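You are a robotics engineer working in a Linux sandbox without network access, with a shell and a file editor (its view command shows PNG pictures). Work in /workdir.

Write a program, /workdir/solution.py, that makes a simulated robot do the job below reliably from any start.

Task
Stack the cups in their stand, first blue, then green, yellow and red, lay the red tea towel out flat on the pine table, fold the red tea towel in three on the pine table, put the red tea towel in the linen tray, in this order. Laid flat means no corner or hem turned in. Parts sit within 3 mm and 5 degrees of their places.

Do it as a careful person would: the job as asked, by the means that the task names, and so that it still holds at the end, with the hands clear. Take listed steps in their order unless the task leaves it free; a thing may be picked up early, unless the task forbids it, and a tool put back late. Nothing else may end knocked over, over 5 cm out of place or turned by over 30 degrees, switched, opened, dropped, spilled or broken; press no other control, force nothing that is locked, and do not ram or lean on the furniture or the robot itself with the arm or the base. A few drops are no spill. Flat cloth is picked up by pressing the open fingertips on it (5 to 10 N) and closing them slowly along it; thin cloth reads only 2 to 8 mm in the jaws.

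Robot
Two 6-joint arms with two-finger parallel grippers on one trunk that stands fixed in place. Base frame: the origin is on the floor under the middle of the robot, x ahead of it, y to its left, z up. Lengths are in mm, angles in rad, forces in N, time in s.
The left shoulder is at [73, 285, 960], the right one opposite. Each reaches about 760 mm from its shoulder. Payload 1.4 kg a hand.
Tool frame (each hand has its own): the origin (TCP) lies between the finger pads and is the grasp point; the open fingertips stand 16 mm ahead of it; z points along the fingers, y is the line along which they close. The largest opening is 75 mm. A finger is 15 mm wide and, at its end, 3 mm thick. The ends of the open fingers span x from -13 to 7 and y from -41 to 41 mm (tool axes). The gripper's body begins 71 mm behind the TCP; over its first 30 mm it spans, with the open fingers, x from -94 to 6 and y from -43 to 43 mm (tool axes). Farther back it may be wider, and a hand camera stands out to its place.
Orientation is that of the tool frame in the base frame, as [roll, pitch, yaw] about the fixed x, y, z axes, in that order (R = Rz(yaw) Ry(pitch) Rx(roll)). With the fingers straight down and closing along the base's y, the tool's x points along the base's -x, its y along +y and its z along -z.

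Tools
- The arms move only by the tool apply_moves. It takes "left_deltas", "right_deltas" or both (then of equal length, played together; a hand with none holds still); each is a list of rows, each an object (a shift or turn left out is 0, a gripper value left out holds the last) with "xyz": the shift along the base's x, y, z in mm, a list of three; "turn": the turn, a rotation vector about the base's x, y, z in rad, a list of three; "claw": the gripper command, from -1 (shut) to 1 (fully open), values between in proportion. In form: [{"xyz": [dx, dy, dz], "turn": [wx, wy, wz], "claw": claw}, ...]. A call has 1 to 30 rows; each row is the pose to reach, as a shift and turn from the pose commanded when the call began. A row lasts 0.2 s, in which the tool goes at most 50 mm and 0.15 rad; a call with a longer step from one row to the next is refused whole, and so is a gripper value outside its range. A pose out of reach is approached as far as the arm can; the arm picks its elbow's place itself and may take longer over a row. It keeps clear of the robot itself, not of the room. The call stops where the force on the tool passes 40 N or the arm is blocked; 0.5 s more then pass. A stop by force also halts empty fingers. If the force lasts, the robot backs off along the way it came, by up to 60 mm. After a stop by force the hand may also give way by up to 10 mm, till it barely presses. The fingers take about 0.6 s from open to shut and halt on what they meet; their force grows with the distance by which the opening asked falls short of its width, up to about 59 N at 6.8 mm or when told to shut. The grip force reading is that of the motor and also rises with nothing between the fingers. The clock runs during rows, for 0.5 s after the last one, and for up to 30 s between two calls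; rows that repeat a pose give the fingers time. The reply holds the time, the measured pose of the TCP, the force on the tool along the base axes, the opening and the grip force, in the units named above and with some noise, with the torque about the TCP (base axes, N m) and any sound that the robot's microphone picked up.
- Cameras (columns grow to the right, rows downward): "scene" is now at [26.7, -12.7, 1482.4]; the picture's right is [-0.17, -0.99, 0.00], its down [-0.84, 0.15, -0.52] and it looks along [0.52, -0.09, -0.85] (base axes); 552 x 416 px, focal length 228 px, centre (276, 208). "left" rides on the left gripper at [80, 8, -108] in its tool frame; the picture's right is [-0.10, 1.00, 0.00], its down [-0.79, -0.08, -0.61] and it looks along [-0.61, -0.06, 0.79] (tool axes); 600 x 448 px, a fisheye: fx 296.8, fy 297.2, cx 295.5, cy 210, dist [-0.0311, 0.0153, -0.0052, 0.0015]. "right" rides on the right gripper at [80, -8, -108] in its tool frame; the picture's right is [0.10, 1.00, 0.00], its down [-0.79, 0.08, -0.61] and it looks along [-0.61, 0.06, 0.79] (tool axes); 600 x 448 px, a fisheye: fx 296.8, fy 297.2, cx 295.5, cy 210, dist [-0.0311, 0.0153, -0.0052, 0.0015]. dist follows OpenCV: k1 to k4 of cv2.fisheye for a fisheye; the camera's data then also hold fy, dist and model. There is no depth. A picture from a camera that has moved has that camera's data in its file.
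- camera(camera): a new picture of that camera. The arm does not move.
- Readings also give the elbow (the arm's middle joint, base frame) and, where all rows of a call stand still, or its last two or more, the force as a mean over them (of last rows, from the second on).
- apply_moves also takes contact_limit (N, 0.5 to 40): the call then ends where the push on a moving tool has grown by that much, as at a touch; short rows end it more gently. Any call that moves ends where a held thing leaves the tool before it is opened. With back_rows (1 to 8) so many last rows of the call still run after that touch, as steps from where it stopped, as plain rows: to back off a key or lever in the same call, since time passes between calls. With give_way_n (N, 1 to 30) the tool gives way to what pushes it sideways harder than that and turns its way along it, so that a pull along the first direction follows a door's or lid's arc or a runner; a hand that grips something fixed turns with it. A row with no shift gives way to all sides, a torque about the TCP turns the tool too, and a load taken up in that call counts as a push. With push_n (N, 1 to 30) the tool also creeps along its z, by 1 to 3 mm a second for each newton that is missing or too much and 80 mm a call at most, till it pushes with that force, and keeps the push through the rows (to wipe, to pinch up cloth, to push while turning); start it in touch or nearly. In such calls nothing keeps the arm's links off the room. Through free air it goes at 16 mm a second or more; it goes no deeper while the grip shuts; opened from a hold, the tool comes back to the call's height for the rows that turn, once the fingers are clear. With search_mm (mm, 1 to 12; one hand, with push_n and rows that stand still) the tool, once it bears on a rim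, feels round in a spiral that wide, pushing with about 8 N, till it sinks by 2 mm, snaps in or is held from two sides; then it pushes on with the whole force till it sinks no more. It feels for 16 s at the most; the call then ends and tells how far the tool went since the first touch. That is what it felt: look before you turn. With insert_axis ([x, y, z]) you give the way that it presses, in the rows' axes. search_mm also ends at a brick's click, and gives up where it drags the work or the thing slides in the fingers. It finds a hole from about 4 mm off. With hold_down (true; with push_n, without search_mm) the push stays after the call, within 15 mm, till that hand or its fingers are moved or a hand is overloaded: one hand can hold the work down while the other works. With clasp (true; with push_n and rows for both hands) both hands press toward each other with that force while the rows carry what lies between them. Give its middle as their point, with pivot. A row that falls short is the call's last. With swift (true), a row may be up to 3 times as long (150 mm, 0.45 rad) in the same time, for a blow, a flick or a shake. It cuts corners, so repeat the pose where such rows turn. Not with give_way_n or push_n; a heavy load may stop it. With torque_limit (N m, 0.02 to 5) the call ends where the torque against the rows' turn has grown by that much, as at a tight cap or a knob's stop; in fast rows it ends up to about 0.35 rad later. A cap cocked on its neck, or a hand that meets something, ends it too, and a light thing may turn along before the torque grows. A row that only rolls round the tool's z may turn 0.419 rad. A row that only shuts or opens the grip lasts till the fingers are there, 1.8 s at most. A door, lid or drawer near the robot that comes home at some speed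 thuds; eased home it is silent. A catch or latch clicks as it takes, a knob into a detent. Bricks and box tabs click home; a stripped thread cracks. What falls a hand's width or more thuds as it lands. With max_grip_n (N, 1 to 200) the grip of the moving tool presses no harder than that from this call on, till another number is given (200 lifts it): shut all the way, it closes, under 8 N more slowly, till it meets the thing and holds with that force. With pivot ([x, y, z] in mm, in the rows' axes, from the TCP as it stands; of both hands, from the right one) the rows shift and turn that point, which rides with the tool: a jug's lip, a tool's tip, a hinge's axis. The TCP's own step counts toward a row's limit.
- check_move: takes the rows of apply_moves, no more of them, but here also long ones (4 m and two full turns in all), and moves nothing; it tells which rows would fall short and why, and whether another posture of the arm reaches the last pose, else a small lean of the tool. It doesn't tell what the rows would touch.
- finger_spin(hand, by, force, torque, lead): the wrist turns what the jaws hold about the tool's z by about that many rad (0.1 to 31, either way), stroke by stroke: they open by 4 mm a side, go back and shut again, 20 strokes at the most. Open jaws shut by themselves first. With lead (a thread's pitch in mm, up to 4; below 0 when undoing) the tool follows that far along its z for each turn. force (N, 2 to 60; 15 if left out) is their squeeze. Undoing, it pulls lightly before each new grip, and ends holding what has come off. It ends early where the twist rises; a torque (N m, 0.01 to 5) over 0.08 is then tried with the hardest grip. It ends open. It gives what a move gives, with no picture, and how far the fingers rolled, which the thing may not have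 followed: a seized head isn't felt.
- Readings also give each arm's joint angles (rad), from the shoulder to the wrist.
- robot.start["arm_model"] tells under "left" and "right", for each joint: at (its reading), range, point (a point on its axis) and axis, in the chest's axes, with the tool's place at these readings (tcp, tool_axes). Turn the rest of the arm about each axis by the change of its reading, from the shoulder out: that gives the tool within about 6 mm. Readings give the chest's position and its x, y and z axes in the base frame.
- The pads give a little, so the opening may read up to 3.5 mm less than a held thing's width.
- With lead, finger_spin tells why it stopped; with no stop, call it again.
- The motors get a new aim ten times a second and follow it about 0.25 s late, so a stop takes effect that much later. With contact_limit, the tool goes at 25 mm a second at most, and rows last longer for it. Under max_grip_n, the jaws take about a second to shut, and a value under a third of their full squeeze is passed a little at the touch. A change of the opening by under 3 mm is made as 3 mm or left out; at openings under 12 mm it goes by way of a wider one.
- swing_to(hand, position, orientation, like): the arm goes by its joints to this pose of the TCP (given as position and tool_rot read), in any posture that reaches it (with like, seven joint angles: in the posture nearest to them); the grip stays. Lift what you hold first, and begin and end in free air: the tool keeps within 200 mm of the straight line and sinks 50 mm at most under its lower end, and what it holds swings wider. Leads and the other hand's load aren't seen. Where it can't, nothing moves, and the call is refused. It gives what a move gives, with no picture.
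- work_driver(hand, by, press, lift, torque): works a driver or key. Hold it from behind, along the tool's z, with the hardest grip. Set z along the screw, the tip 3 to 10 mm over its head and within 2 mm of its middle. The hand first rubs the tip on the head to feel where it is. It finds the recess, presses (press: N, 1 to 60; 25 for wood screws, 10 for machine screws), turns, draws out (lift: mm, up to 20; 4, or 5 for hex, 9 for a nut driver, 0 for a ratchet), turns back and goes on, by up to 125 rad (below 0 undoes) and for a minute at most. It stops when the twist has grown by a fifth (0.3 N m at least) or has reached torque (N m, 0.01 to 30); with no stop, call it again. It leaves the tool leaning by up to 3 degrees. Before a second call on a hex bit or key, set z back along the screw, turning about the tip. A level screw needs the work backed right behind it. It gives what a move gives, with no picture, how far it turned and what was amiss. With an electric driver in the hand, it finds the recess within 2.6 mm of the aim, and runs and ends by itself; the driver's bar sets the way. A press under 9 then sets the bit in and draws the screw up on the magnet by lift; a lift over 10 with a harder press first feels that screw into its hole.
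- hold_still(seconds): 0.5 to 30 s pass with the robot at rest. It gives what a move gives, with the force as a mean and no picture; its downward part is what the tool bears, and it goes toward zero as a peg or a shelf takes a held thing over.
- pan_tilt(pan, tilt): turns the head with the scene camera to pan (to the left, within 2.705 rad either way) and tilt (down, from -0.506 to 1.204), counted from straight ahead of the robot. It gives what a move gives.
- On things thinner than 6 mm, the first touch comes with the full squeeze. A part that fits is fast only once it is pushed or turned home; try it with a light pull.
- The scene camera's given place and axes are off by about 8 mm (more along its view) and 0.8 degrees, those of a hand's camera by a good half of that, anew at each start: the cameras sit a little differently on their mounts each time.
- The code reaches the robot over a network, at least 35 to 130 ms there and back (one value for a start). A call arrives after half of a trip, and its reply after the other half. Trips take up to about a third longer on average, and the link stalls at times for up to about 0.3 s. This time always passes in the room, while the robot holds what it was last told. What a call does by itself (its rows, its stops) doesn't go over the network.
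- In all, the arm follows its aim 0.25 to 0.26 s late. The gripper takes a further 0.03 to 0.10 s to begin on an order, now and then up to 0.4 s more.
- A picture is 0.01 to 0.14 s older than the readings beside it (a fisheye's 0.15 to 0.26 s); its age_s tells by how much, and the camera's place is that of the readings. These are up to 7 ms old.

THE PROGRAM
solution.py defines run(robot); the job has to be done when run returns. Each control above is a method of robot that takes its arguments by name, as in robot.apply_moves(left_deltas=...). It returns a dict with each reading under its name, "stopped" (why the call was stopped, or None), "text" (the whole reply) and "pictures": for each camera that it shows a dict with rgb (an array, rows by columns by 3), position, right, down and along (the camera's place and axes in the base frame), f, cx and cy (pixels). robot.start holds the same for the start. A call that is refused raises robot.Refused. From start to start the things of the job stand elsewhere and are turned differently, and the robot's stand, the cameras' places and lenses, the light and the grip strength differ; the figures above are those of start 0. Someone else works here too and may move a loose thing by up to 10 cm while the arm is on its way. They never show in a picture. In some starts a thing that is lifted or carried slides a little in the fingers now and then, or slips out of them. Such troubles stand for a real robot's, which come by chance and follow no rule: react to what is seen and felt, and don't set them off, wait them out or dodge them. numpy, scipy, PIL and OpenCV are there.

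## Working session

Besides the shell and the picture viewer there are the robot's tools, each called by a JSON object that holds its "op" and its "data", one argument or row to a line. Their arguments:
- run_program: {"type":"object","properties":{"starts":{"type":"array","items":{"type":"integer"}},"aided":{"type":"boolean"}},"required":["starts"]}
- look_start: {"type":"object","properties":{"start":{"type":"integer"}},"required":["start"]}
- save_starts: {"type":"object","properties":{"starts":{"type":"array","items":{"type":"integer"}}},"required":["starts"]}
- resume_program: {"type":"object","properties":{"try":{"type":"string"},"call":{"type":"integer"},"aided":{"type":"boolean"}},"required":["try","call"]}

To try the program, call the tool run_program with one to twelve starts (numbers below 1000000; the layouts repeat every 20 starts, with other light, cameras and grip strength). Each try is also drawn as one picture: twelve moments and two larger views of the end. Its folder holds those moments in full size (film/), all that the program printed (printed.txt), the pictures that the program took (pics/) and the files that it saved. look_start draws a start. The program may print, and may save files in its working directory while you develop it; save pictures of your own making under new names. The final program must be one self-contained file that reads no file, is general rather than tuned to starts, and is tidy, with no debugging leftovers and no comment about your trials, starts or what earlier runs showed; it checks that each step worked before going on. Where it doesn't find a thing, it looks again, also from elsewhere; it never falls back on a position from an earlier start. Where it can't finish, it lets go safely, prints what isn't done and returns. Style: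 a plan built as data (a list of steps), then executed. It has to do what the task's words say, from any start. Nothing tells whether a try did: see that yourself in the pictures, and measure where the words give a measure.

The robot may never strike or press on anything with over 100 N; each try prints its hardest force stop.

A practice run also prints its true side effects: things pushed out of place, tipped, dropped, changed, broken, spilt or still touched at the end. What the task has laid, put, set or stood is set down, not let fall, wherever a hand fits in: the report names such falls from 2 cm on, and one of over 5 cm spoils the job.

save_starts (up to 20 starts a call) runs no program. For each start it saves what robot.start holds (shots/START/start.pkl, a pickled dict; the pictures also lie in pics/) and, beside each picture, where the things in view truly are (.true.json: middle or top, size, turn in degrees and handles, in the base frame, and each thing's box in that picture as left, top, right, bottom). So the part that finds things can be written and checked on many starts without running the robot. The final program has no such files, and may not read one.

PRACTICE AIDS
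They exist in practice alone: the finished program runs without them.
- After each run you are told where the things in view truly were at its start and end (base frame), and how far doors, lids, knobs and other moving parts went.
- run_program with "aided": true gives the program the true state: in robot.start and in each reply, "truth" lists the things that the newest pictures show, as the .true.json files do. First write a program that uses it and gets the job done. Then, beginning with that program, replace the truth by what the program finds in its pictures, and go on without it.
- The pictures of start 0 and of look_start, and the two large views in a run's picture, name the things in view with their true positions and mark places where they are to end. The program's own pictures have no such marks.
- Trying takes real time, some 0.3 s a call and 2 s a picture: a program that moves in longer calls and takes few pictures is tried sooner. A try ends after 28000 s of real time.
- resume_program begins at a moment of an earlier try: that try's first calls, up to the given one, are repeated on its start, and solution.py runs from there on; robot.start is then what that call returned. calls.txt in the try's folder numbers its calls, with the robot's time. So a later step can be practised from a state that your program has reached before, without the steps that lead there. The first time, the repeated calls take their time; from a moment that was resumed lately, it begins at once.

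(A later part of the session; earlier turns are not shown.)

```bash
cd /workdir; cat src/h_cups.py
```

```text
# ---------------------------------------------------------------- stacking the cups

HANDLE_GRIP = np.array([45.0, 0.0, 29.0]), tool(np.pi, deg(55))
HANDLE_OPENING, RELEASE_OPENING, HANDLE_BACK, BODY_GRIP_HEIGHT = 36.0, 22.0, 26.0, 33.0
HANDLE_WIDTHS, BODY_WIDTHS = (2.5, 10.0), (47.0, 59.0)
CAMERA_PLACE, CAMERA_ALONG = np.array([80.0, 0.0, -108.0]), np.array([-0.61, 0.0, 0.79])
HOVER, CUP_GRIP_FORCE = STAND_HEIGHT + 12, 25.0


def claw_for(opening):
    return min(opening / 37.5 - 1, 1.0)


def pose_on(body, grip):
    """World pose of a grip that is given in a body's axes."""
    return body.world(grip[0]), body.axes @ grip[1]


def grip_of(body, pose):
    return body.local(pose[0]), body.axes.T @ pose[1]


def body_in(pose, grip):
    """Where a body is that a hand at this pose holds by this grip."""
    axes = pose[1] @ grip[1].T
    return Body(pose[0] - axes @ grip[0], axes)


def load_of(grip):
    return (CUP_HULL - grip[0]) @ grip[1]


class Stacker:
    """Puts cups into the stand. The wires leave room only for a cup held by its handle, so a cup
    whose handle is out of reach, or that stands in the hand's way, is first set down elsewhere."""

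    def __init__(self, worker, shift_towel, hand="right"):
        self.worker, self.rig, self.shift_towel = worker, worker.rig, shift_towel
        self.hand, self.arm = hand, worker.arms[hand]
        self.held = None

    @property
    def room(self):
        return self.worker.room

    @property
    def next_seat(self):
        return seat_height(len(self.room.stacked))

    def way_in_free(self, gap, heights):
        poses = [pose_on(self.room.seat(gap, height), HANDLE_GRIP) for height in (self.next_seat - 4, HOVER + 10)]
        poses += [shifted(pose, HANDLE_BACK * self.room.seat(gap, 0).axes[:, 0]) for pose in poses]
        return all(self.worker.fits(self.hand, pose, heights, hand_points(HANDLE_OPENING), 2.0) for pose in poses)

    def in_the_way(self, gap, colour):
        """The things that keep the hand from lowering this cup through a gap; None if it is out of reach."""
        loose, fixed = set(self.room.cups) - {colour} | {"towel"}, {"stand", colour}
        if not self.way_in_free(gap, self.room.heights(loose | fixed)):
            return None
        return [name for name in sorted(loose) if not self.way_in_free(gap, self.room.heights(loose - {name} | fixed, 12.0))]

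    def choose_gap(self, colour):
        def cost(gap):
            blocking = self.in_the_way(gap, colour)
            if blocking is None:
                return np.inf
            handle = self.room.seat(gap, 0).axes[:, 0]
            turn = abs(wrap(bearing(-handle) - bearing(self.room.stand.position - SHOULDER[self.hand])))
            unlike = any(other != gap for other in self.room.stacked.values())
            return 2 * turn + 0.5 * len(blocking) + 2 * ("towel" in blocking) + 3 * unlike

        gap = min(range(4), key=cost)
        if cost(gap) == np.inf:
            raise Failure("the stand is out of reach")
        return gap

    def handle_free(self, cup, heights):
        """Whether the hand can come at the cup's handle and lift it."""
        pose = pose_on(cup, HANDLE_GRIP)
        poses = pose, shifted(pose, HANDLE_BACK * cup.axes[:, 0]), shifted(pose, 130 * UP)
        return cup.tilt < deg(6) and all(
            self.worker.fits(self.hand, pose, heights, hand_points(HANDLE_OPENING), 5.0, 0.12) for pose in poses)

    def body_grips(self, cup, heights):
        """Grips from above that keep the fingers off the handle and have room, the best first."""
        grips = []
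        for turn, lean in product(deg([-40, -25, -10, 10, 25, 40, 130, 145, 160, 180, 200, 215, 230]), deg([0, 12, 24, 36, 45])):
            grip = BODY_GRIP_HEIGHT * UP, tool(turn, lean)
            if self.has_room(cup, grip, heights):
                grips.append((lean + 0.2 * np.abs(self.arm.solve(pose_on(cup, grip))[4:]).sum(), grip))
        return [grip for _, grip in sorted(grips, key=lambda entry: entry[0])]

    def edge_risk(self, spots):
        """How much of the table is lacking for a cup to tumble on, should it slip while it is lifted there."""
        return np.maximum(self.room.table.outside(spots + 90 * unit(level(SHOULDER[self.hand] - spots))) + 120, 0)

    def free_spots(self, colour, gap, wary=False):
        """Where a cup can stand flat and clear of the hand's way to the stand; the near and safe spots first."""
        room, seat = self.room, self.room.seat(gap, 0)
        spots = room.table.grid(20.0, 45.0).reshape(-1, 3)
        around = room.heights({colour}, 52.0, wary)[room.cells(spots)]
        if room.board:
            spots[room.board.outside(spots) < -32, 2] = BOARD_TOP
        along, aside = seat.local(spots)[:, :2].T
        free = (around <= spots[:, 2]) & (length(spots - seat.position) > 130)
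        free &= (along < 0) | (along > 290) | (np.abs(aside) > 95)
        spots = spots[free & (length(level(spots - SHOULDER[self.hand])) < 580)]
        return spots[np.argsort(length(spots - room.cups[colour].position) + 4 * self.edge_risk(spots))]

    def places(self, colour, gap, wary=False):
        """Ways to stand a cup on the free spots with its handle in reach."""
        spots, heights = self.free_spots(colour, gap, wary), self.room.heights({colour}, 12.0, wary)
        for turns in ((0, 25, -25), (50, -50, 75, -75)):
            for spot, turn in product(spots, deg(turns)):
                place = replace(self.room.cups[colour], position=spot, axes=rot_z(bearing(SHOULDER[self.hand] - spot) + turn))
                if self.handle_free(place, heights):
                    yield place

    def has_room(self, cup, grip, heights):
        pose = pose_on(cup, grip)
        return self.arm.reaches(shifted(pose, 50 * UP), 0.06) and self.worker.fits(self.hand, pose, heights, hand_points(75.0))

    def plan_move(self, colour, gap):
        """A grip on the cup's body and a place to stand it, or None."""
        cup, heights = self.room.cups[colour], self.room.heights({colour}, 12.0)
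        if cup.toppled:
            return self.plan_righting(colour, gap, heights)
        grips = self.body_grips(cup, heights) or self.body_grips(cup, self.room.heights({colour}, 4.0))
        return first((grip, place) for place in (self.places(colour, gap) if grips else ())
                     for grip in grips if self.has_room(place, grip, heights))

    def plan_righting(self, colour, gap, heights):
        """A grip across a toppled cup, and a place where the hand, leaning the other way, leaves it
        with its mouth about a quarter turn higher; if need be, first one where it only lies better."""
        close, spots = self.room.heights({colour}, 4.0), self.free_spots(colour, gap)[:60:4]

        def moves(cup, swings):
            yaws = [bearing(cup.axes[:, 2])] if cup.lying else cup.yaw + deg([125, -125, 0, 40, -40])
            for swing, yaw, way, lean in product(deg(swings), yaws, (1, -1), deg([45, 35, 25, 15, 5, -10, -25, -40, -52])):
                axes = tool(yaw + (way < 0) * np.pi, -way * lean)
                grip = grip_of(cup, (cup.world(CUP_MIDDLE) - 5 * axes[:, 2], axes))
                possible = swing - lean < deg(60) and self.has_room(cup, grip, close)
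                for spot, turn in product(spots if possible else (), deg([0, 45, -45, 90, -90])):
                    axes = tool(bearing(spot - SHOULDER[self.hand]) + turn, way * (swing - lean)) @ grip[1].T
                    place = Cup(spot - level(axes @ CUP_MIDDLE) - (CUP_BODY @ axes[2]).min() * UP, axes)
                    if self.has_room(place, grip, heights):
                        yield grip, place

        cup = self.room.cups[colour]
        return (first(moves(cup, [90])) or first(move for move in moves(cup, [0]) if first(moves(move[1], [90])))
                or first(moves(cup, [78, 66])))

    def see_cup(self, colour, doubt, from_above=False):
        """Measures a cup anew with the hand's camera; from above, its handle too."""
        view, old = self.rig.look(self.hand), self.room.cups[colour]
        fit = fit_cup(old, colour, view, doubt, 0.1) if doubt else fit_side(old, colour, view)
        cup = Cup(fit.position, fit.axes, fit.match, old.votes)
        cup = cup.voted(handle_scores(fit, view)) if from_above else cup
        trace("see", colour, view, old, cup, cup.sure)
        if cup.match < (0.55 if doubt else 0.35):
            raise Slip("the %s cup is not where it was" % colour)
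        self.room.cups[colour] = cup if cup.tilt > deg(5) else upright(cup)
        return self.room.cups[colour]

    def look_over(self, colour):
        """Looks down on a cup from several sides, till it is clear where its handle points."""
        cup, heights = self.room.cups[colour], self.room.heights((), 16.0)
        for turn in bearing(cup.position - SHOULDER[self.hand]) + deg([0, 55, -55]):
            poses = ((cup.position + 110 * UP, tool(turn, lean)) for lean in deg([0, 12, 24, 36]))
            pose = not cup.sure and first(pose for pose in poses if self.worker.fits(self.hand, pose, heights, hand_points(75.0)))
            if pose:
                self.worker.travel(self.hand, pose, 1.0)
                cup = self.see_cup(colour, 24.0, True)

    def shut(self, colour, grip, widths):
        """Shuts the fingers on a cup and makes sure that they hold it."""
        opening = self.worker.grip(self.hand, -1.0, CUP_GRIP_FORCE)
        trace("shut", opening, grip[0])
        if not widths[0] < opening < widths[1]:
            raise Slip("the fingers missed the %s cup" % colour)
        self.held = colour, grip, widths

    def let_go(self):
        """Opens the hand and takes it up; a leaning hand first backs off."""
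        self.held = None
        self.worker.grip(self.hand, max(self.arm.claw, claw_for(self.arm.opening + 30)))
        pose = self.arm.pose
        if pose[1][2, 2] > -np.cos(deg(48)):
            pose = shifted(pose, -HANDLE_BACK * unit(level(pose[1][:, 2])))
        self.rig.move(self.hand, pose, shifted(pose, 55 * UP), step=14.0)

    def set_down(self, place, hover):
        """Carries the held cup low to a place, and stands it there."""
        colour, grip, _ = self.held
        pose = pose_on(place, grip)
        self.worker.travel(self.hand, shifted(pose, hover * UP), without={colour}, load=load_of(grip), wary=hover > 30)
        self.room.cups[colour] = place
        self.rig.move(self.hand, shifted(pose, -3 * UP), step=7.0, free=False)
        trace("down", self.arm.opening, self.arm.pose[0] - pose[0])
        self.let_go()

    def clear(self):
        """Stands a cup that is still held on a free spot, and takes the hand away."""
        if self.held and self.held[2][0] < self.arm.opening < self.held[2][1]:
            colour, _, widths = self.held
            gap = min(range(4), key=lambda gap: self.room.seat(gap, 0).axes[0, 0])
            place = widths == HANDLE_WIDTHS and first(self.places(colour, gap, wary=True))
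            try:
                self.set_down(place or self.room.cups[colour], 45.0)
            except Slip:
                self.let_go()
        elif self.arm.claw < 0:
            self.let_go()
        self.worker.park()

    def move_cup(self, colour, grip, place):
        planned = self.room.cups[colour]
        self.worker.travel(self.hand, shifted(pose_on(planned, grip), 55 * UP), 1.0)
        cup = self.see_cup(colour, 20.0, True)
        if length(turn_of(cup.axes @ planned.axes.T)) > deg(15):
            return
        pose = pose_on(cup, grip)
        if not self.rig.move(self.hand, shifted(pose, 40 * UP), pose, step=14.0):
            raise Slip("the hand was stopped over the %s cup" % colour)
        self.rig.settle(self.hand, 2.5, 1)
        self.shut(colour, grip_of(cup, self.arm.pose), BODY_WIDTHS)
        self.set_down(replace(place, votes=cup.votes), 22.0)
        if cup.toppled:
            self.worker.search()
        else:
            self.see_cup(colour, 20.0, True)

    def take_handle(self, colour):
        """Pinches the cup's handle and lifts it."""
        def before(cup):
            return shifted(pose_on(upright(cup), HANDLE_GRIP), HANDLE_BACK * heading(cup.yaw))

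        self.worker.travel(self.hand, shifted(before(self.room.cups[colour]), 115 * UP), 1.0)
        pose = before(self.see_cup(colour, 20.0))
        self.rig.move(self.hand, shifted(pose, 80 * UP), pose, step=20.0, claw=claw_for(HANDLE_OPENING))
        cup = upright(self.see_cup(colour, 0.0))
        self.rig.move(self.hand, pose_on(cup, HANDLE_GRIP), step=8.0)
        self.rig.settle(self.hand, 2.0, 2)
        self.shut(colour, (cup.local(self.arm.pose[0]) * [1, 0, 1], HANDLE_GRIP[1]), HANDLE_WIDTHS)
        self.rig.move(self.hand, shifted(self.arm.pose, 30 * UP), step=10.0)

    def see_held(self, view):
        """The held cup as the picture shows it, for it may have slid or tipped in the fingers."""
        colour, (point, axes), _ = self.held
        fits = []
        for pitch in deg([0, 9, -9, 20, -20]):
            guess = body_in(view.tool, (point, rot([0, pitch, 0]) @ axes))
            fits.append(fit_body(guess, np.r_[2.5, 1.5, 2.0, 0.03, 0.05, 1e-4], [view], cup_marks(colour), (6.0, 3.0, 1.5), point))
            if fits[-1].match > 0.85:
                break
        cup = max(fits, key=lambda fit: fit.match)
        tipped = length(turn_of(grip_of(cup, view.tool)[1] @ axes.T))
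        trace("held", cup.match, grip_of(cup, view.tool)[0], np.degrees(turn_of(grip_of(cup, view.tool)[1] @ axes.T)), len(fits))
        if cup.match < 0.5 or tipped > deg(8):
            raise Slip("the %s cup has slipped in the fingers" % colour)
        return cup

    def see_stand(self, view, held, gap, doubt):
        """Measures the stand by its wires; returns how far off it was. With cups in it the picture
        tells little about its distance."""
        pile, seat = list(self.room.pile().items()), self.room.seat(gap, 0)
        hidden = [held.world(CUP_BODY)] + [cup.world(CUP_MOUTH) for _, cup in pile[-1:]]
        shifts = box(np.arange(-doubt, doubt + 0.1, 1.5), np.arange(-doubt, doubt + 0.1, 0.5), [0])
        stand = fit_wires(seat, [view], hidden, shifts, deg([0.0] if pile else np.arange(-5, 5.1, 1.25)))
        off = seat.local(stand.position)
        trace("both", "", view, held, held, self.room.stand, stand, off)
        gone = any(shows_cup([view], colour, cup.position) is False for colour, cup in pile[-1:])
        if gone or stand.match < 0.17 or abs(off[1]) > 7:
            raise Slip("the stand is not where it was")
        change = [np.clip(off[0] / 2, -2, 2), off[1], 0] if pile else off
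        self.room.stand = Body(seat.world(change), stand.axes @ rot_z(-gap * np.pi / 2))
        return length(off)

    def lookout(self, gap):
        """A pose from which the other hand's camera sees the pile's sides between the wires,
        as near and as square to the gap as it can; or None."""
        room, hand = self.room, OTHER[self.hand]
        seat, heights, low = room.seat(gap, self.next_seat - 20), room.heights((), 16.0), room.heights({"stand"}, 4.0)
        busy = self.worker.body_points(self.hand, self.arm.solve(pose_on(room.seat(gap, HOVER), HANDLE_GRIP)), hand_points(20.0))
        sights = sorted((distance / np.sin(turn) ** 2 + height / 2, distance, seat.yaw + np.pi - turn, height)
                        for distance, turn, height in product(range(260, 660, 30), deg([114, 66, 125, 55, 45, 35]), (160, 220, 280)))
        for (_, distance, way, height), lean, toe in product(sights, deg([35, 50, 62]), deg([22, -22])):
            axes, camera = tool(way + toe, lean), at_height(seat.position - distance * heading(way), TABLE_Z + height)
            pose = camera - axes @ CAMERA_PLACE, axes
            if (unit(seat.position - camera) @ axes @ CAMERA_ALONG > np.cos(deg(37))
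                    and room.clearance(low, np.linspace(camera, seat.position + 25 * UP, 40)) > 0
                    and self.worker.fits(hand, pose, heights, hand_points(20.0), 10.0)
                    and cdist(carried(pose, hand_points(20.0)[::4]), busy[::4]).min() > 70):
                return pose
        return None

    def see_from_side(self, gap, colour, cup, shape=CUP_BODY):
        """How a cup sits over its seat, as the other hand's camera shows both in one picture.
        Along that camera's line of sight the cup is taken to be where it was thought to be."""
        view, seat = self.rig.look(OTHER[self.hand]), self.room.seat(gap, self.next_seat)
        view.clear = clear_of(view, [carried(self.arm.pose, part) for part in gripper_parts(self.arm.opening)[:5]])
        seen = fit_body(cup, np.r_[6.0, 6.0, 5.0, 0.05, 0.05, 1e-4], [view], cup_marks(colour, shape), (14.0, 7.0, 3.0, 1.5), CUP_MIDDLE)
        view.position = view.position + cup.world(CUP_MIDDLE) - seen.world(CUP_MIDDLE)
        hidden = [cup.world(shape)]
        if self.room.stacked:
            name, model = list(self.room.pile().items())[-1]
            view.clear = clear_of(view, hidden)
            below = fit_body(model, np.r_[5.0, 2.0, 4.0, 0.02, 0.02, 1e-4], [view], cup_marks(name, CUP_WALL), (10.0, 5.0, 3.0, 1.5), CUP_HEIGHT * UP)
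            off = below.world(CUP_HEIGHT * UP) - model.world(CUP_HEIGHT * UP)
        else:
            model = self.room.seat(gap, 0)
            below = fit_disc(model, view, hidden)
            off = below.position - model.position
        ray = unit(seat.position - view.position)
        off = seat.axes.T @ (off - ray * (off @ seat.axes[:, 1]) / (ray @ seat.axes[:, 1]))
        trace("side", colour, view, cup, seen, model, below, off, np.degrees(seat.axes.T @ np.cross(UP, seen.axes[:, 2])))
        return off, seen.match, below.match

    def insert(self, gap):
        """Lowers the held cup between the wires till it bears on its seat, lets go, and looks whether it sits there."""
        def over(height, back=0.0):
            seat = self.room.seat(gap, height + rise)
            return shifted(pose_on(seat, grip), back * seat.axes[:, 0])

        def miss(height):
            return self.room.seat(gap, height + rise).local(body_in(self.arm.pose, grip).position)

        def watch():
            off, seen, below = self.see_from_side(gap, colour, body_in(self.arm.pose, grip))
            if min(seen, below) < 0.4:
                return rise
            self.room.stand = replace(self.room.stand, position=self.room.seat(gap, 0).world([off[0], 0, 0]))
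            return off[2]

        (colour, grip, _), lowest, rise = self.held, self.next_seat, 0.0
        self.worker.travel(self.hand, over(HOVER + 10), without={colour}, load=load_of(grip))
        lookout = self.lookout(gap)
        trace("LOOKOUT", lookout and lookout[0])
        if lookout:
            self.worker.travel(OTHER[self.hand], lookout, -0.9)
        for doubt in (9.0, 6.0, 3.0):
            view = self.rig.look(self.hand)
            held = self.see_held(view)
            off = self.see_stand(view, held, gap, doubt)
            grip = grip_of(held, view.tool)
            if lookout:
                watch()
            aside = self.room.seat(gap, 0).local(held.position)[:2]
            self.rig.move(self.hand, over(HOVER), step=8.0)
            if length(aside) < 3.5:
                break
        for height in sorted({max(HOVER - 40, lowest + 15), lowest + 15}, reverse=True):
            moved = self.rig.move(self.hand, over(height), step=9.0)
            trace("lower", height, miss(height), self.arm.force)
            if not moved or length(miss(height)) > 7.5 or self.arm.opening < HANDLE_WIDTHS[0]:
                self.rig.move(self.hand, over(HOVER + 10), step=9.0, free=False)
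                raise Slip("the %s cup does not go into the stand" % colour)
        self.rig.look(self.hand)
        if lookout:
            rise = watch()
        self.rig.move(self.hand, over(lowest + 10), step=4.0)
        self.rig.settle(self.hand, 1.0, 2)
        trace("lower", lowest + 10, miss(lowest + 10), self.arm.force)
        height = lowest + 1
        self.rig.move(self.hand, over(height), step=4.0, free=False)
        trace("lower", height, miss(height), self.arm.force)
        if lookout:
            self.see_from_side(gap, colour, body_in(self.arm.pose, grip), CUP_WALL)
        self.held = None
        self.worker.grip(self.hand, claw_for(RELEASE_OPENING))
        if lookout:
            self.see_from_side(gap, colour, self.room.seat(gap, lowest + rise), CUP_WALL)
        self.rig.move(self.hand, over(height, HANDLE_BACK), over(lowest + 60, HANDLE_BACK + 20), step=12.0)
        view, seat = self.rig.look(self.hand), self.room.seat(gap, lowest)
        if lookout:
            self.see_from_side(gap, colour, self.room.seat(gap, lowest + rise), CUP_WALL)
        cup = fit_side(seat, colour, view)
        trace("see", colour, view, seat, cup, seat.local(cup.position))
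        self.rig.move(self.hand, over(HOVER + 10, HANDLE_BACK + 20), step=20.0, claw=1.0)
        if cup.match < 0.25 or abs(cup.position[2] - seat.position[2]) > 8:
            raise Slip("the %s cup is not seen on its seat" % colour)
        self.room.stacked[colour] = gap
        del self.room.cups[colour]

    def advance(self, colour):
        """Does the next thing that brings this cup into the stand."""
        gap = self.choose_gap(colour)
        blocking = self.in_the_way(gap, colour)
        name = "towel" if "towel" in blocking else (blocking + [colour])[0]
        trace("ADVANCE", colour, gap, blocking)
        if name != "towel":
            self.look_over(name)
        cup, move = self.room.cups[colour], name != "towel" and self.plan_move(name, gap)
        safer = move and self.edge_risk(move[1].position) < self.edge_risk(cup.position) - 40
        if name == colour and not safer and self.handle_free(cup, self.room.heights({colour})):
            self.take_handle(colour)
            self.insert(gap)
        elif move:
            self.move_cup(name, *move)
        else:
            self.make_room(name, gap)

    def make_room(self, name, gap):
        """Moves a cup that stands close to the named thing or, without one, the towel."""
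        cups = self.room.cups
        for colour in cups if name in cups else ():
            if colour != name and length(cups[colour].position - cups[name].position) < 110:
                self.look_over(colour)
                move = self.plan_move(colour, gap)
                if move and length(move[1].position - cups[name].position) > 110:
                    return self.move_cup(colour, *move)
        self.worker.park()
        return self.shift_towel()

    def stack(self, colour):
        for _ in range(14):
            self.worker.park()
            if colour not in self.room.stacked and not self.worker.all_in_place():
                self.worker.search()
            try:
                if colour not in self.room.stacked:
                    self.advance(colour)
            except Slip as slip:
                trace("SLIP", slip)
                self.clear()
                self.worker.search()
            if colour in self.room.stacked:
                return
        raise Failure("the %s cup could not be stacked" % colour)
```

```bash
cd /workdir; cat src/d_things.py
```

```text
# ---------------------------------------------------------------- cups, stand, board and tray

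CUP_CHROMA = {"blue": (-0.29, -0.5), "green": (-0.63, 0.63), "yellow": (0.3, 1.6), "red": (1.1, 0.25)}
NEUTRAL_CHROMA = np.array([0.12, 0.25])
CUP_RADIUS, CUP_HEIGHT, CUP_PITCH, HANDLE_TUBE = 27.0, 46.0, 39.0, 2.7
HANDLE_LINE = np.array([[r, 0, z] for r, z in ((29, 38.5), (33, 38.5), (37, 38.2), (41, 36.5), (43.5, 33), (44.3, 29),
                                               (44.3, 25), (43.5, 21.5), (41, 18.3), (37, 16.8), (33, 16.5), (29, 16.5))])
STAND_RADIUS, STAND_FLOOR, STAND_HEIGHT, WIRE_RADIUS = 40.0, 6.0, 151.0, 2.0
WIRE_PROFILE = ((6.0, 32.0), (135.0, 32.0), (151.0, 36.5))
BOARD_HALF, BOARD_TOP = np.array([95.0, 90.0]), TABLE_Z + 8
TRAY_HALF, TRAY_FLOOR, TRAY_TOP = np.array([175.0, 100.0]), TABLE_Z + 6, TABLE_Z + 35


def first(findings):
    return next(filter(None, findings), None)


def rings(profile, count=48):
    """Points on a surface of revolution given as (radius, height) pairs."""
    angles = np.linspace(0, 2 * np.pi, count, endpoint=False)
    return np.vstack([np.c_[r * np.cos(angles), r * np.sin(angles), np.full(count, z)] for r, z in profile])


CUP_BODY = rings(((21.5, 0), (22.8, 1.3), (26, 7), (26.6, 8.5), (26.6, 45), (25.7, 46)))
CUP_WALL = rings(((26.6, 7.5), (26.6, 45), (25.7, 46)))
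CUP_MOUTH = rings(((24.3, 45.2),))
CUP_MIDDLE = CUP_HEIGHT / 2 * UP
HANDLE_TURNS = deg(np.arange(0, 360, 2))
LEANING_STANCES = [rot(deg(14) * heading(turn)) for turn in deg(np.arange(0, 360, 60))]
TOPPLED_STANCES = [rot([np.pi, 0, 0])] + [rot_z(turn) @ rot([0, -np.pi / 2, 0]) for turn in deg(np.arange(0, 360, 30))]
STAND_DISC = rings(((39.5, 0), (40, 1), (40, 4), (38, 6)))
TRAY_HULL = np.vstack([rings(((12, 2), (12, 34)), 16) + corner for corner in box((163, -163), (88, -88), [0])])


def wire_points(heights):
    """Points of the stand's four wires at the given heights, in the stand's axes."""
    radii = np.interp(heights, *np.transpose(WIRE_PROFILE))
    return np.array([heading(np.pi / 4 + k * np.pi / 2) * radii[:, None] + UP * heights[:, None] for k in range(4)])


@dataclass
class Body:
    """A cup or the stand: the middle of its foot and its axes. A cup's x points to its handle,
    the stand's x to a gap between two wires. match is the share of its outline that was seen."""
    position: np.ndarray
    axes: np.ndarray = field(default_factory=lambda: np.eye(3))
    match: float = 0.0

    def world(self, points):
        return self.position + np.asarray(points, float) @ self.axes.T

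    def local(self, points):
        return (points - self.position) @ self.axes

    @property
    def yaw(self):
        return bearing(self.axes[:, 0])

    @property
    def tilt(self):
        return float(np.arccos(np.clip(self.axes[2, 2], -1, 1)))

    @property
    def toppled(self):
        return self.tilt > deg(45)


@dataclass
class Cup(Body):
    """votes holds, for each of HANDLE_TURNS about the cup's axis, the evidence that the handle is there."""
    votes: np.ndarray = field(default_factory=lambda: np.zeros(len(HANDLE_TURNS)))

    @property
    def lying(self):
        return self.toppled and self.tilt < deg(135)

    def voted(self, scores):
        """The cup turned to its handle, with new evidence added to the faded old. The handle of a
        lying cup is of no account, for it rests on the table."""
        if self.lying:
            return self
        votes = self.votes / max(self.votes.max() / 0.6, 1) + ndimage.gaussian_filter1d(scores, 1.5, mode="wrap")
        best = votes.argmax()
        return replace(self, axes=self.axes @ rot_z(HANDLE_TURNS[best]), votes=np.roll(votes, -best))

    @property
    def sure(self):
        return self.lying or self.votes[0] - self.votes[np.abs(wrap(HANDLE_TURNS)) > deg(30)].max() > 0.15


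def upright(cup):
    return replace(cup, position=cup.world(CUP_MIDDLE) - CUP_MIDDLE, axes=rot_z(cup.yaw))


@derived
def colour_score(view, colour):
    """Per pixel, from 0 to 1: how much it looks like the glaze of that cup."""
    target = np.array(CUP_CHROMA[colour]) - NEUTRAL_CHROMA
    along, across = np.moveaxis((view.chroma - NEUTRAL_CHROMA) @ np.array([target, [target[1], -target[0]]]).T, 2, 0)
    return ramp((along - np.abs(across)) / (target @ target), 0.1, 0.7)


def redness(view):
    return view.chroma[..., 0] - view.chroma[..., 1]


@derived
def greyness(view):
    """Per pixel, 1 on grey things and 0 on the pine top or anything more colourful."""
    grid = Slab(np.array([500.0, 0.0]), 0.0, np.array([200.0, 450.0]), TABLE_Z).grid(12.0)
    strength = length(view.chroma - [0.03, 0.06]).astype(np.float32)
    seen = view.look(strength, grid[view.sees(grid)])
    wood = np.clip(np.median(seen), 0.2, 0.45) if len(seen) > 50 else 0.37
    return 1 - ramp(strength / wood, 0.3, 0.95)


def plan_of(views, image_of, grid, heights):
    """Plan view of the table: at each cell the least score over the heights, averaged over the views."""
    total, weight = 0, 1e-3
    for view in views:
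        layers = [np.dstack([grid[..., :2], np.full(grid.shape[:2], z)]) for z in heights]
        seen = np.all([view.sees(layer) for layer in layers], 0) * unit(view.position - grid)[..., 2] ** 2
        total = total + seen * np.min([view.look(image_of(view), layer) for layer in layers], 0)
        weight = weight + seen
    return total / weight, weight > 0.05


def find_spots(plan, grid, inner, gap, outer):
    """Up to three cells where a disc of high scores stands out from the ring round it, the clearest first."""
    step = length(grid[1, 0] - grid[0, 0])
    span = np.arange(-int(outer / step), int(outer / step) + 1) * step
    radius = np.hypot(*np.meshgrid(span, span))
    disc, ring = radius <= inner, (radius >= gap) & (radius <= outer)
    contrast = cv2.filter2D(plan.astype(np.float32), -1, (disc / disc.sum() - ring / ring.sum()).astype(np.float32))
    peaks = (contrast > 0.15) & (contrast == ndimage.maximum_filter(contrast, len(span) // 2))
    return grid[peaks][np.argsort(-contrast[peaks])][:3]


def outline(view, points, count):
    """Evenly spaced world points on the outline of a convex body, their pixels and outward normals."""
    pixels = view.project(points)
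    order = cv2.convexHull(pixels.astype(np.float32), returnPoints=False).ravel()
    order = np.r_[order, order[0]]
    sides = np.diff(pixels[order], axis=0)
    way = np.r_[0, np.cumsum(length(sides))]
    spots = (np.arange(count) + 0.5) * way[-1] / count
    found = np.array([np.interp(spots, way, points[order, k]) for k in range(3)]).T
    tangents = unit(sides[np.searchsorted(way, spots) - 1])
    return found, view.project(found), np.c_[tangents[:, 1], -tangents[:, 0]]


def probe(pixels, normals, reach):
    offsets = np.arange(-reach, reach + 0.1, 0.25)
    return offsets, pixels[:, None] + offsets[:, None] * normals[:, None]


def outline_marks(view, image, clear, points, reach, least=0.25, count=72):
    """Where the image drops across a convex body's outline: world points, pixels found, normals."""
    found, pixels, normals = outline(view, points, count)
    offsets, probes = probe(pixels, normals, reach)
    width = (1.2 + reach / 8) * normals[:, None]
    drop = sample(image, probes - width) - sample(image, probes + width)
    drop *= (sample(clear, probes - width) > 0.99) * (sample(clear, probes + width) > 0.99)
    offset, strength = strongest_step(drop, offsets)
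    keep = (strength > least) & (sample(clear, pixels) > 0.99)
    return found[keep], (pixels + offset[:, None] * normals)[keep], normals[keep], (sample(clear, pixels) > 0.99).sum()


def fit_body(prior, spread, views, marks_of, reaches=(7.0, 4.0, 2.0, 1.5), pivot=None):
    """Moves a body till its model agrees with the marks found in the views.

    spread holds the prior's uncertainty along and about the body's own axes; reaches are in mm."""
    pivot = np.zeros(3) if pivot is None else pivot

    def moved(scaled):
        change = scaled * spread
        turn = rot(change[3:])
        return Body(prior.world(change[:3] + pivot - turn @ pivot), prior.axes @ turn)

    def misses(scaled, marks):
        body = moved(scaled)
        return np.concatenate([((v.project(body.world(points)) - pixels) * normals).sum(1)
                               for v, (points, pixels, normals) in zip(views, marks)])

    def residuals(scaled, marks, scale):
        miss = misses(scaled, marks)
        return np.r_[scaled, 0.7 * np.sign(miss) * np.sqrt(np.log1p((miss / scale) ** 2))]

    scaled = np.zeros(6)
    for reach in reaches:
        body, marks, possible = moved(scaled), [], 0
        for view in views:
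            size = view.focal[0] / length(body.position - view.position)
            points, pixels, normals, count = marks_of(view, body, max(2.0, reach * size))
            marks.append((body.local(points), pixels, normals))
            possible += count
        scaled = least_squares(residuals, scaled, args=(marks, max(0.7, reach / 3)), max_nfev=8).x
    body = moved(scaled)
    body.match = float((np.abs(misses(scaled, marks)) < max(1.5, 1.2 * size)).sum() / max(possible, 30))
    return body


@derived
def likeness(view, colour):
    """Per pixel, rising towards the colour of that cup; its steps show on any background."""
    return -length(view.chroma - CUP_CHROMA[colour])


def cup_marks(colour, shape=CUP_BODY):
    """Marks on a cup's outline and on the edge of its shaded inside."""
    def marks(view, cup, reach):
        outer = outline_marks(view, likeness(view, colour), view.clear, cup.world(shape), reach, 0.1, 48)
        if unit(view.position - cup.world(CUP_HEIGHT * UP)) @ cup.axes[:, 2] < 0.15:
            return outer
        inner = outline_marks(view, -view.light, view.clear, cup.world(CUP_MOUTH), min(reach, 5.0), 0.1)
        return [np.vstack(pair) for pair in zip(outer[:3], inner[:3])] + [outer[3] + inner[3]]
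    return marks


def shift_to_mouth(cup, colour, view, doubt):
    """The cup moved level to where its mouth fits the picture best."""
    span = np.arange(-doubt, doubt + 0.1, 1.0)
    shifts = np.dstack(np.meshgrid(span, span, 0.0)).reshape(-1, 1, 3)

    def on_ring(image, radius):
        return view.look(image, cup.world(rings(((radius, CUP_HEIGHT),), 32)) + shifts)

    glaze, like = colour_score(view, colour), likeness(view, colour)
    step = np.clip(on_ring(view.light, 25.5) - on_ring(view.light, 21.5), -0.1, 0.3)
    step += 0.5 * np.clip(on_ring(like, 25.0) - on_ring(like, 30.0), -0.1, 0.3) + 0.2 * on_ring(glaze, 21.5)
    best = (step * on_ring(view.clear, 25.0)).mean(1).argmax()
    return Body(cup.position + shifts[best, 0], cup.axes)


def handle_scores(cup, view):
    """For each turn of the cup, how well its handle would lie on a thin strip in the picture:
    one of the wall's colour beside the cup, or one of any shade in front of it."""
    size = view.focal[0] / length(cup.position - view.position)
    line = np.array([HANDLE_LINE[1:-1] @ rot_z(turn).T for turn in HANDLE_TURNS])
    points = cup.world(line).reshape(-1, 3)
    tangents = unit(np.gradient(line, axis=1) @ cup.axes.T).reshape(-1, 3)
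    pixels, normals = view.normals(points, np.stack([tangents, tangents], 1))
    image = blur(view.features(), 0.3 + 0.5 * size)
    body = view.cover(cup.world(CUP_BODY))
    wall = body & ~view.cover(cup.world(CUP_MOUTH), 2)
    glaze = np.median(image[wall if wall.sum() > 20 else body], 0)
    middle, left, right = (sample(image, pixels + side * (1.3 * HANDLE_TUBE * size + 1.5) * normals) for side in (0, 1, -1))
    ridge, way = middle - (left + right) / 2, glaze - (left + right) / 2
    beside = ((ridge * unit(way)).sum(1) - 0.3 * np.abs(((left - right) * unit(way)).sum(1))) / np.maximum(length(way), 0.25)
    before = 10 * length(ridge) - 3 * length(left - right)
    is_beside = sample(view.clear * ~view.cover(cup.world(CUP_BODY), int(1 + size)), pixels)
    is_before = sample(view.clear * ndimage.binary_erosion(wall, np.ones((3, 3))), pixels)
    is_before *= cup.local(points)[:, :2] @ cup.local(view.position)[:2] > 0
    scores = is_beside * (np.clip(beside, 0, 0.7) - 0.17) + 0.5 * is_before * (np.clip(before, 0, 0.7) - 0.25)
    return scores.reshape(line.shape[:2]).mean(1) * min(size, 2.0)


def fit_cup(cup, colour, view, doubt, tilt=0.06):
    """A cup's pose in one view, searched round the given one; its turn is kept."""
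    if cup.toppled:
        upward = np.abs(cup.axes[2])
        spread = np.r_[8 - 5 * upward, (0.05 + 0.2 * upward) * [1, 1, 1e-3]]
        return fit_body(cup, spread, [view], cup_marks(colour), (12.0, 6.0, 3.0, 1.5), CUP_MIDDLE)
    cup = shift_to_mouth(cup, colour, view, doubt)
    spread = np.r_[4.0, 4.0, 3.0, tilt, tilt, 1e-4]
    return fit_body(cup, spread, [view], cup_marks(colour), (3.0, 2.0, 1.5), CUP_HEIGHT * UP)


def fit_side(cup, colour, view):
    """A cup's pose in a close view from the side, where its shaded wall may show little of its colour."""
    image = view.features()
    like = -length(image - np.median(image[view.cover(cup.world(CUP_BODY)) & (view.clear > 0)], 0)).astype(np.float32)

    def marks(view, body, reach):
        return outline_marks(view, like, view.clear, body.world(CUP_BODY), reach, 0.1, 48)

    fit = fit_cup(cup, colour, view, 0.0, 0.04)
    if fit.match > 0.55:
        return fit
    return fit_body(cup, np.r_[2.0, 4.0, 3.0, 0.04, 0.04, 1e-4], [view], marks, (5.0, 3.0, 2.0, 1.5), CUP_HEIGHT * UP)


def cup_in_stance(stance, spot, colour, views):
    """How well the hands' views show a cup in that stance near a spot, the nearest views counting most."""
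    rough = Body(at_height(spot, TABLE_Z + CUP_RADIUS) - stance @ CUP_MIDDLE, stance)
    views = [view for view in views if view.fisheye and view.sees(rough.world(CUP_BODY)).mean() > 0.8]
    fits = [fit_cup(rough, colour, view, 14.0, 0.08) for view in views]
    weights = np.array([(300 / length(view.position - rough.position)) ** 4 for view in views])
    matches = np.array([fit.match for fit in fits])
    match = weights @ matches / (weights.sum() + 0.05)
    trace("cup_at", colour, spot, match, np.sort(matches).round(2).tolist())
    if match < 0.6:
        return Cup(rough.position, stance)
    weights *= matches > 0.5
    mouth = np.average([fit.world(CUP_HEIGHT * UP) for fit in fits], 0, weights)
    axis = unit(np.average([fit.axes[:, 2] for fit in fits], 0, weights))
    cup = Cup(mouth - CUP_HEIGHT * axis, rot(np.cross(stance[:, 2], axis)) @ stance, match)
    return cup.voted(sum(handle_scores(fit, view) for view, fit in zip(views, fits) if fit.match > 0.5))


def cup_at(spot, colour, views):
    """The cup near a spot: upright if it looks so, else leaning or toppled, as fits best; or None."""
    def best(stances):
        return max((cup_in_stance(stance, spot, colour, views) for stance in stances), key=lambda cup: cup.match)

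    cup = best([np.eye(3)])
    for stances, doubtful, lead in ((LEANING_STANCES, 0.86, 0.06), (TOPPLED_STANCES, 0.8, 0.1)):
        other = best(stances) if cup.match < doubtful else cup
        cup = other if other.match > max(cup.match + lead, 0.8) else cup
    return cup if cup.match else None


def cup_spots(colour, views, table, height=0.0):
    """Where a cup may be whose foot is so high above the table."""
    grid = table.grid(4.0, -30.0)
    plan, _ = plan_of(views, lambda view: colour_score(view, colour), grid, TABLE_Z + height + np.array([36, 48]))
    return find_spots(plan, grid, 24, 38, 52)


def find_cup(colour, views, table):
    """A cup anywhere on the table, if need be only as a spot of its colour; or None."""
    spots = cup_spots(colour, views, table)
    return first(cup_at(spot, colour, views) for spot in spots) or first(Cup(spot + 3 * UP) for spot in spots)


def shows_cup(views, colour, place, least=0.6):
    """Whether the mouth of a cup at that place has its colour, in those views that take it in."""
    mouth = place + rings(((14, CUP_HEIGHT), (21, CUP_HEIGHT)), 12)
    fills = [view.look(colour_score(view, colour), mouth[view.sees(mouth)]).mean()
             for view in views if view.sees(mouth).mean() > 0.3]
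    trace("fill", colour, [round(float(f), 2) for f in fills])
    return bool(np.median(fills) > least) if fills else None


def seat_height(storey):
    return STAND_FLOOR + CUP_PITCH * storey


def shows_walls(views, colours, place):
    """Whether there is a tinge of these colours, one above the other, on a pile at that place."""
    def tinge(view, storey, colour):
        toward = CUP_RADIUS * unit(level(view.position - place))
        wall = [place + toward @ rot_z(turn) + (seat_height(storey) + z) * UP
                for turn, z in product((-0.5, 0, 0.5), (6, 16, 26, 36, 46))]
        return np.percentile(view.look(colour_score(view, colour), np.array(wall)), 80)

    trace("tinge", place, [round(float(max(tinge(view, *cup) for view in views)), 2) for cup in enumerate(colours)])
    return all(max(tinge(view, *cup) for view in views) > 0.1 for cup in enumerate(colours))


@derived
def thin_things(view):
    """Per pixel, from 0 to 1: how much it stands out from the broad background, as a wire does."""
    off = blur(np.log(view.rgb + np.float32(8)) - np.log(cv2.medianBlur(view.rgb, 25) + np.float32(8)), 0.7)
    contrast = np.abs(off.mean(2)) + 1.5 * np.abs(off[..., 0] - off[..., 2])
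    return ramp(cv2.morphologyEx(contrast, cv2.MORPH_CLOSE, np.ones((1, 3))), 0.05, 0.3)


def wire_scores(view, stands, clear):
    """For each candidate pose of the stand, how well its wires lie on thin things in the picture."""
    wires = wire_points(np.arange(18.0, STAND_HEIGHT, 5.0)).reshape(-1, 3)
    points = np.array([stand.world(wires) for stand in stands])
    aside = unit(np.cross(stands[0].position - view.position, UP))
    pixel = length(stands[0].position - view.position) / view.focal[0]
    thin = thin_things(view)
    on = np.mean([view.look(thin, points + share * WIRE_RADIUS * aside) for share in (-0.6, 0, 0.6)], 0)
    off = np.minimum(*[view.look(thin, points + side * (WIRE_RADIUS + 2 * pixel) * aside) for side in (1, -1)])
    return ((on - off) * view.look(clear, points)).mean(1)


def clear_of(view, hidden):
    """1 where a picture shows neither the hand nor any of the convex point sets."""
    clear = view.clear.copy()
    for points in hidden:
        clear[view.cover(points, 3)] = 0
    return clear


def fit_wires(stand, views, hidden, shifts, turns):
    """The stand moved by the best of the shifts (in its own axes) and turns."""
    changes = list(product(shifts, turns))
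    stands = [Body(stand.world(shift), stand.axes @ rot_z(turn)) for shift, turn in changes]
    scores = sum(wire_scores(view, stands, clear_of(view, hidden)) for view in views) / len(views)
    weights = np.exp((scores - scores.max()) / 0.006)
    best = stands[scores.argmax()]
    weights *= [abs(wrap(other.yaw - best.yaw)) < 0.15 for other in stands]
    turn = np.average([wrap(other.yaw - best.yaw) for other in stands], 0, weights)
    return Body(np.average([other.position for other in stands], 0, weights), best.axes @ rot_z(turn), scores.max())


def fit_disc(stand, view, hidden):
    """The stand's place by the rim of its grey disc."""
    clear = clear_of(view, hidden)

    def marks(view, body, reach):
        return outline_marks(view, greyness(view), clear, body.world(STAND_DISC), reach)

    return fit_body(stand, np.r_[6.0, 6.0, 2.0, 1e-4, 1e-4, 1e-4], [view], marks, (15.0, 6.0, 3.0, 2.0))


def stand_spots(views, table, colours):
    """Where the stand may be: under the pile of these cups or, without any, at a grey disc."""
    if colours:
        spots = cup_spots(colours[-1], views, table, seat_height(len(colours) - 1))
        return [spot for spot in spots if shows_walls(views, colours[:-1], spot)]
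    grid = table.grid(3.0, 8.0)
    plan, seen = plan_of(views, greyness, grid, [TABLE_Z + STAND_FLOOR])
    return find_spots(plan * seen, grid, 38, 45, 60)


def stand_at(spot, views, hidden, storeys):
    """The stand that the hands' views show near a spot, with so many cups in it; or None."""
    rough = Body(at_height(spot, TABLE_Z))
    views = [view for view in views if view.fisheye and view.sees(rough.world(STAND_DISC)).mean() > 0.7]
    views = sorted(views, key=lambda view: length(view.position - rough.position))[:5]
    pile = [rough.world(CUP_BODY + seat_height(storey) * UP) for storey in range(storeys)]
    fits = [fit_disc(rough, view, hidden + pile) for view in views]
    trace("stand_at", spot, *fits)
    if not fits or np.median([fit.match for fit in fits]) < 0.4:
        return None
    turns = deg(np.arange(0, 90, 1.5))
    scores = sum(wire_scores(view, [Body(fit.position, rot_z(turn)) for turn in turns], clear_of(view, hidden))
                 for view, fit in zip(views, fits))
    turn = turns[ndimage.gaussian_filter1d(scores, 1.5, mode="wrap").argmax()]
    return Body(np.median([fit.position for fit in fits], 0), rot_z(turn), np.median([fit.match for fit in fits]))


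def find_stand(views, table, hidden, colours):
    """The stand anywhere on the table, or None."""
    return first(stand_at(spot, views, hidden, len(colours)) for spot in stand_spots(views, table, colours))


def find_slab(view, image, table, half, top):
    """The board or the tray: the rectangle of its size that the image fills best."""
    grid = table.grid(4.0, -40.0)
    plan = view.look(image, np.dstack([grid[..., :2], np.full(grid.shape[:2], top)])) * (table.outside(grid) < -6)
    span = np.arange(-55, 56) * 4.0
    cells = np.dstack(np.meshgrid(span, span, 0.0, indexing="ij"))
    best = (-np.inf, None)
    for yaw in deg(np.arange(-90, 90, 2)):
        outside = Slab(np.zeros(2), yaw, half, top).outside(cells)
        inner, ring = (outside < 0) & (outside > -25), (outside > 0) & (outside < 20)
        contrast = cv2.filter2D(plan.astype(np.float32), -1, (inner / inner.sum() - ring / ring.sum()).astype(np.float32))
        index = np.unravel_index(contrast.argmax(), contrast.shape)
        if contrast[index] > best[0]:
            best = (contrast[index], Slab(grid[index][:2], table.yaw + yaw, half, top))
    return best[1] if best[0] > 0.25 else None


def find_board(view, table):
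    return find_slab(view, greyness(view), table, BOARD_HALF, BOARD_TOP)


def find_tray(view, table, least=0.4):
    """The tray is darker than the pine round it, and brown; None if its outline is not clear."""
    grid = table.grid(8.0, 10.0)
    dark = ramp(np.percentile(view.look(view.light, grid), 60) - view.light, 0.2, 0.55)
    brown = 1 - ramp(length(view.chroma - [0.48, 0.49]), 0.25, 0.4)
    tray = find_slab(view, dark * brown, table, TRAY_HALF, (TRAY_FLOOR + TRAY_TOP) / 2)
    if tray is None:
        return None
    clear = view.clear * (redness(view) < 0.3)

    def marks(view, body, reach):
        return outline_marks(view, -view.light, clear, body.world(TRAY_HULL), reach, 0.15, 120)

    body = Body(at_height(tray.centre, TABLE_Z), rot_z(tray.yaw))
    body = fit_body(body, np.r_[10.0, 10.0, 1e-4, 1e-4, 1e-4, 0.05], [view], marks, (22.0, 14.0, 8.0))
    clearly = body.match * view.sees(body.world(TRAY_HULL)).mean() > least
    return Slab(body.position[:2], body.yaw, TRAY_HALF, TRAY_TOP) if clearly else None
```

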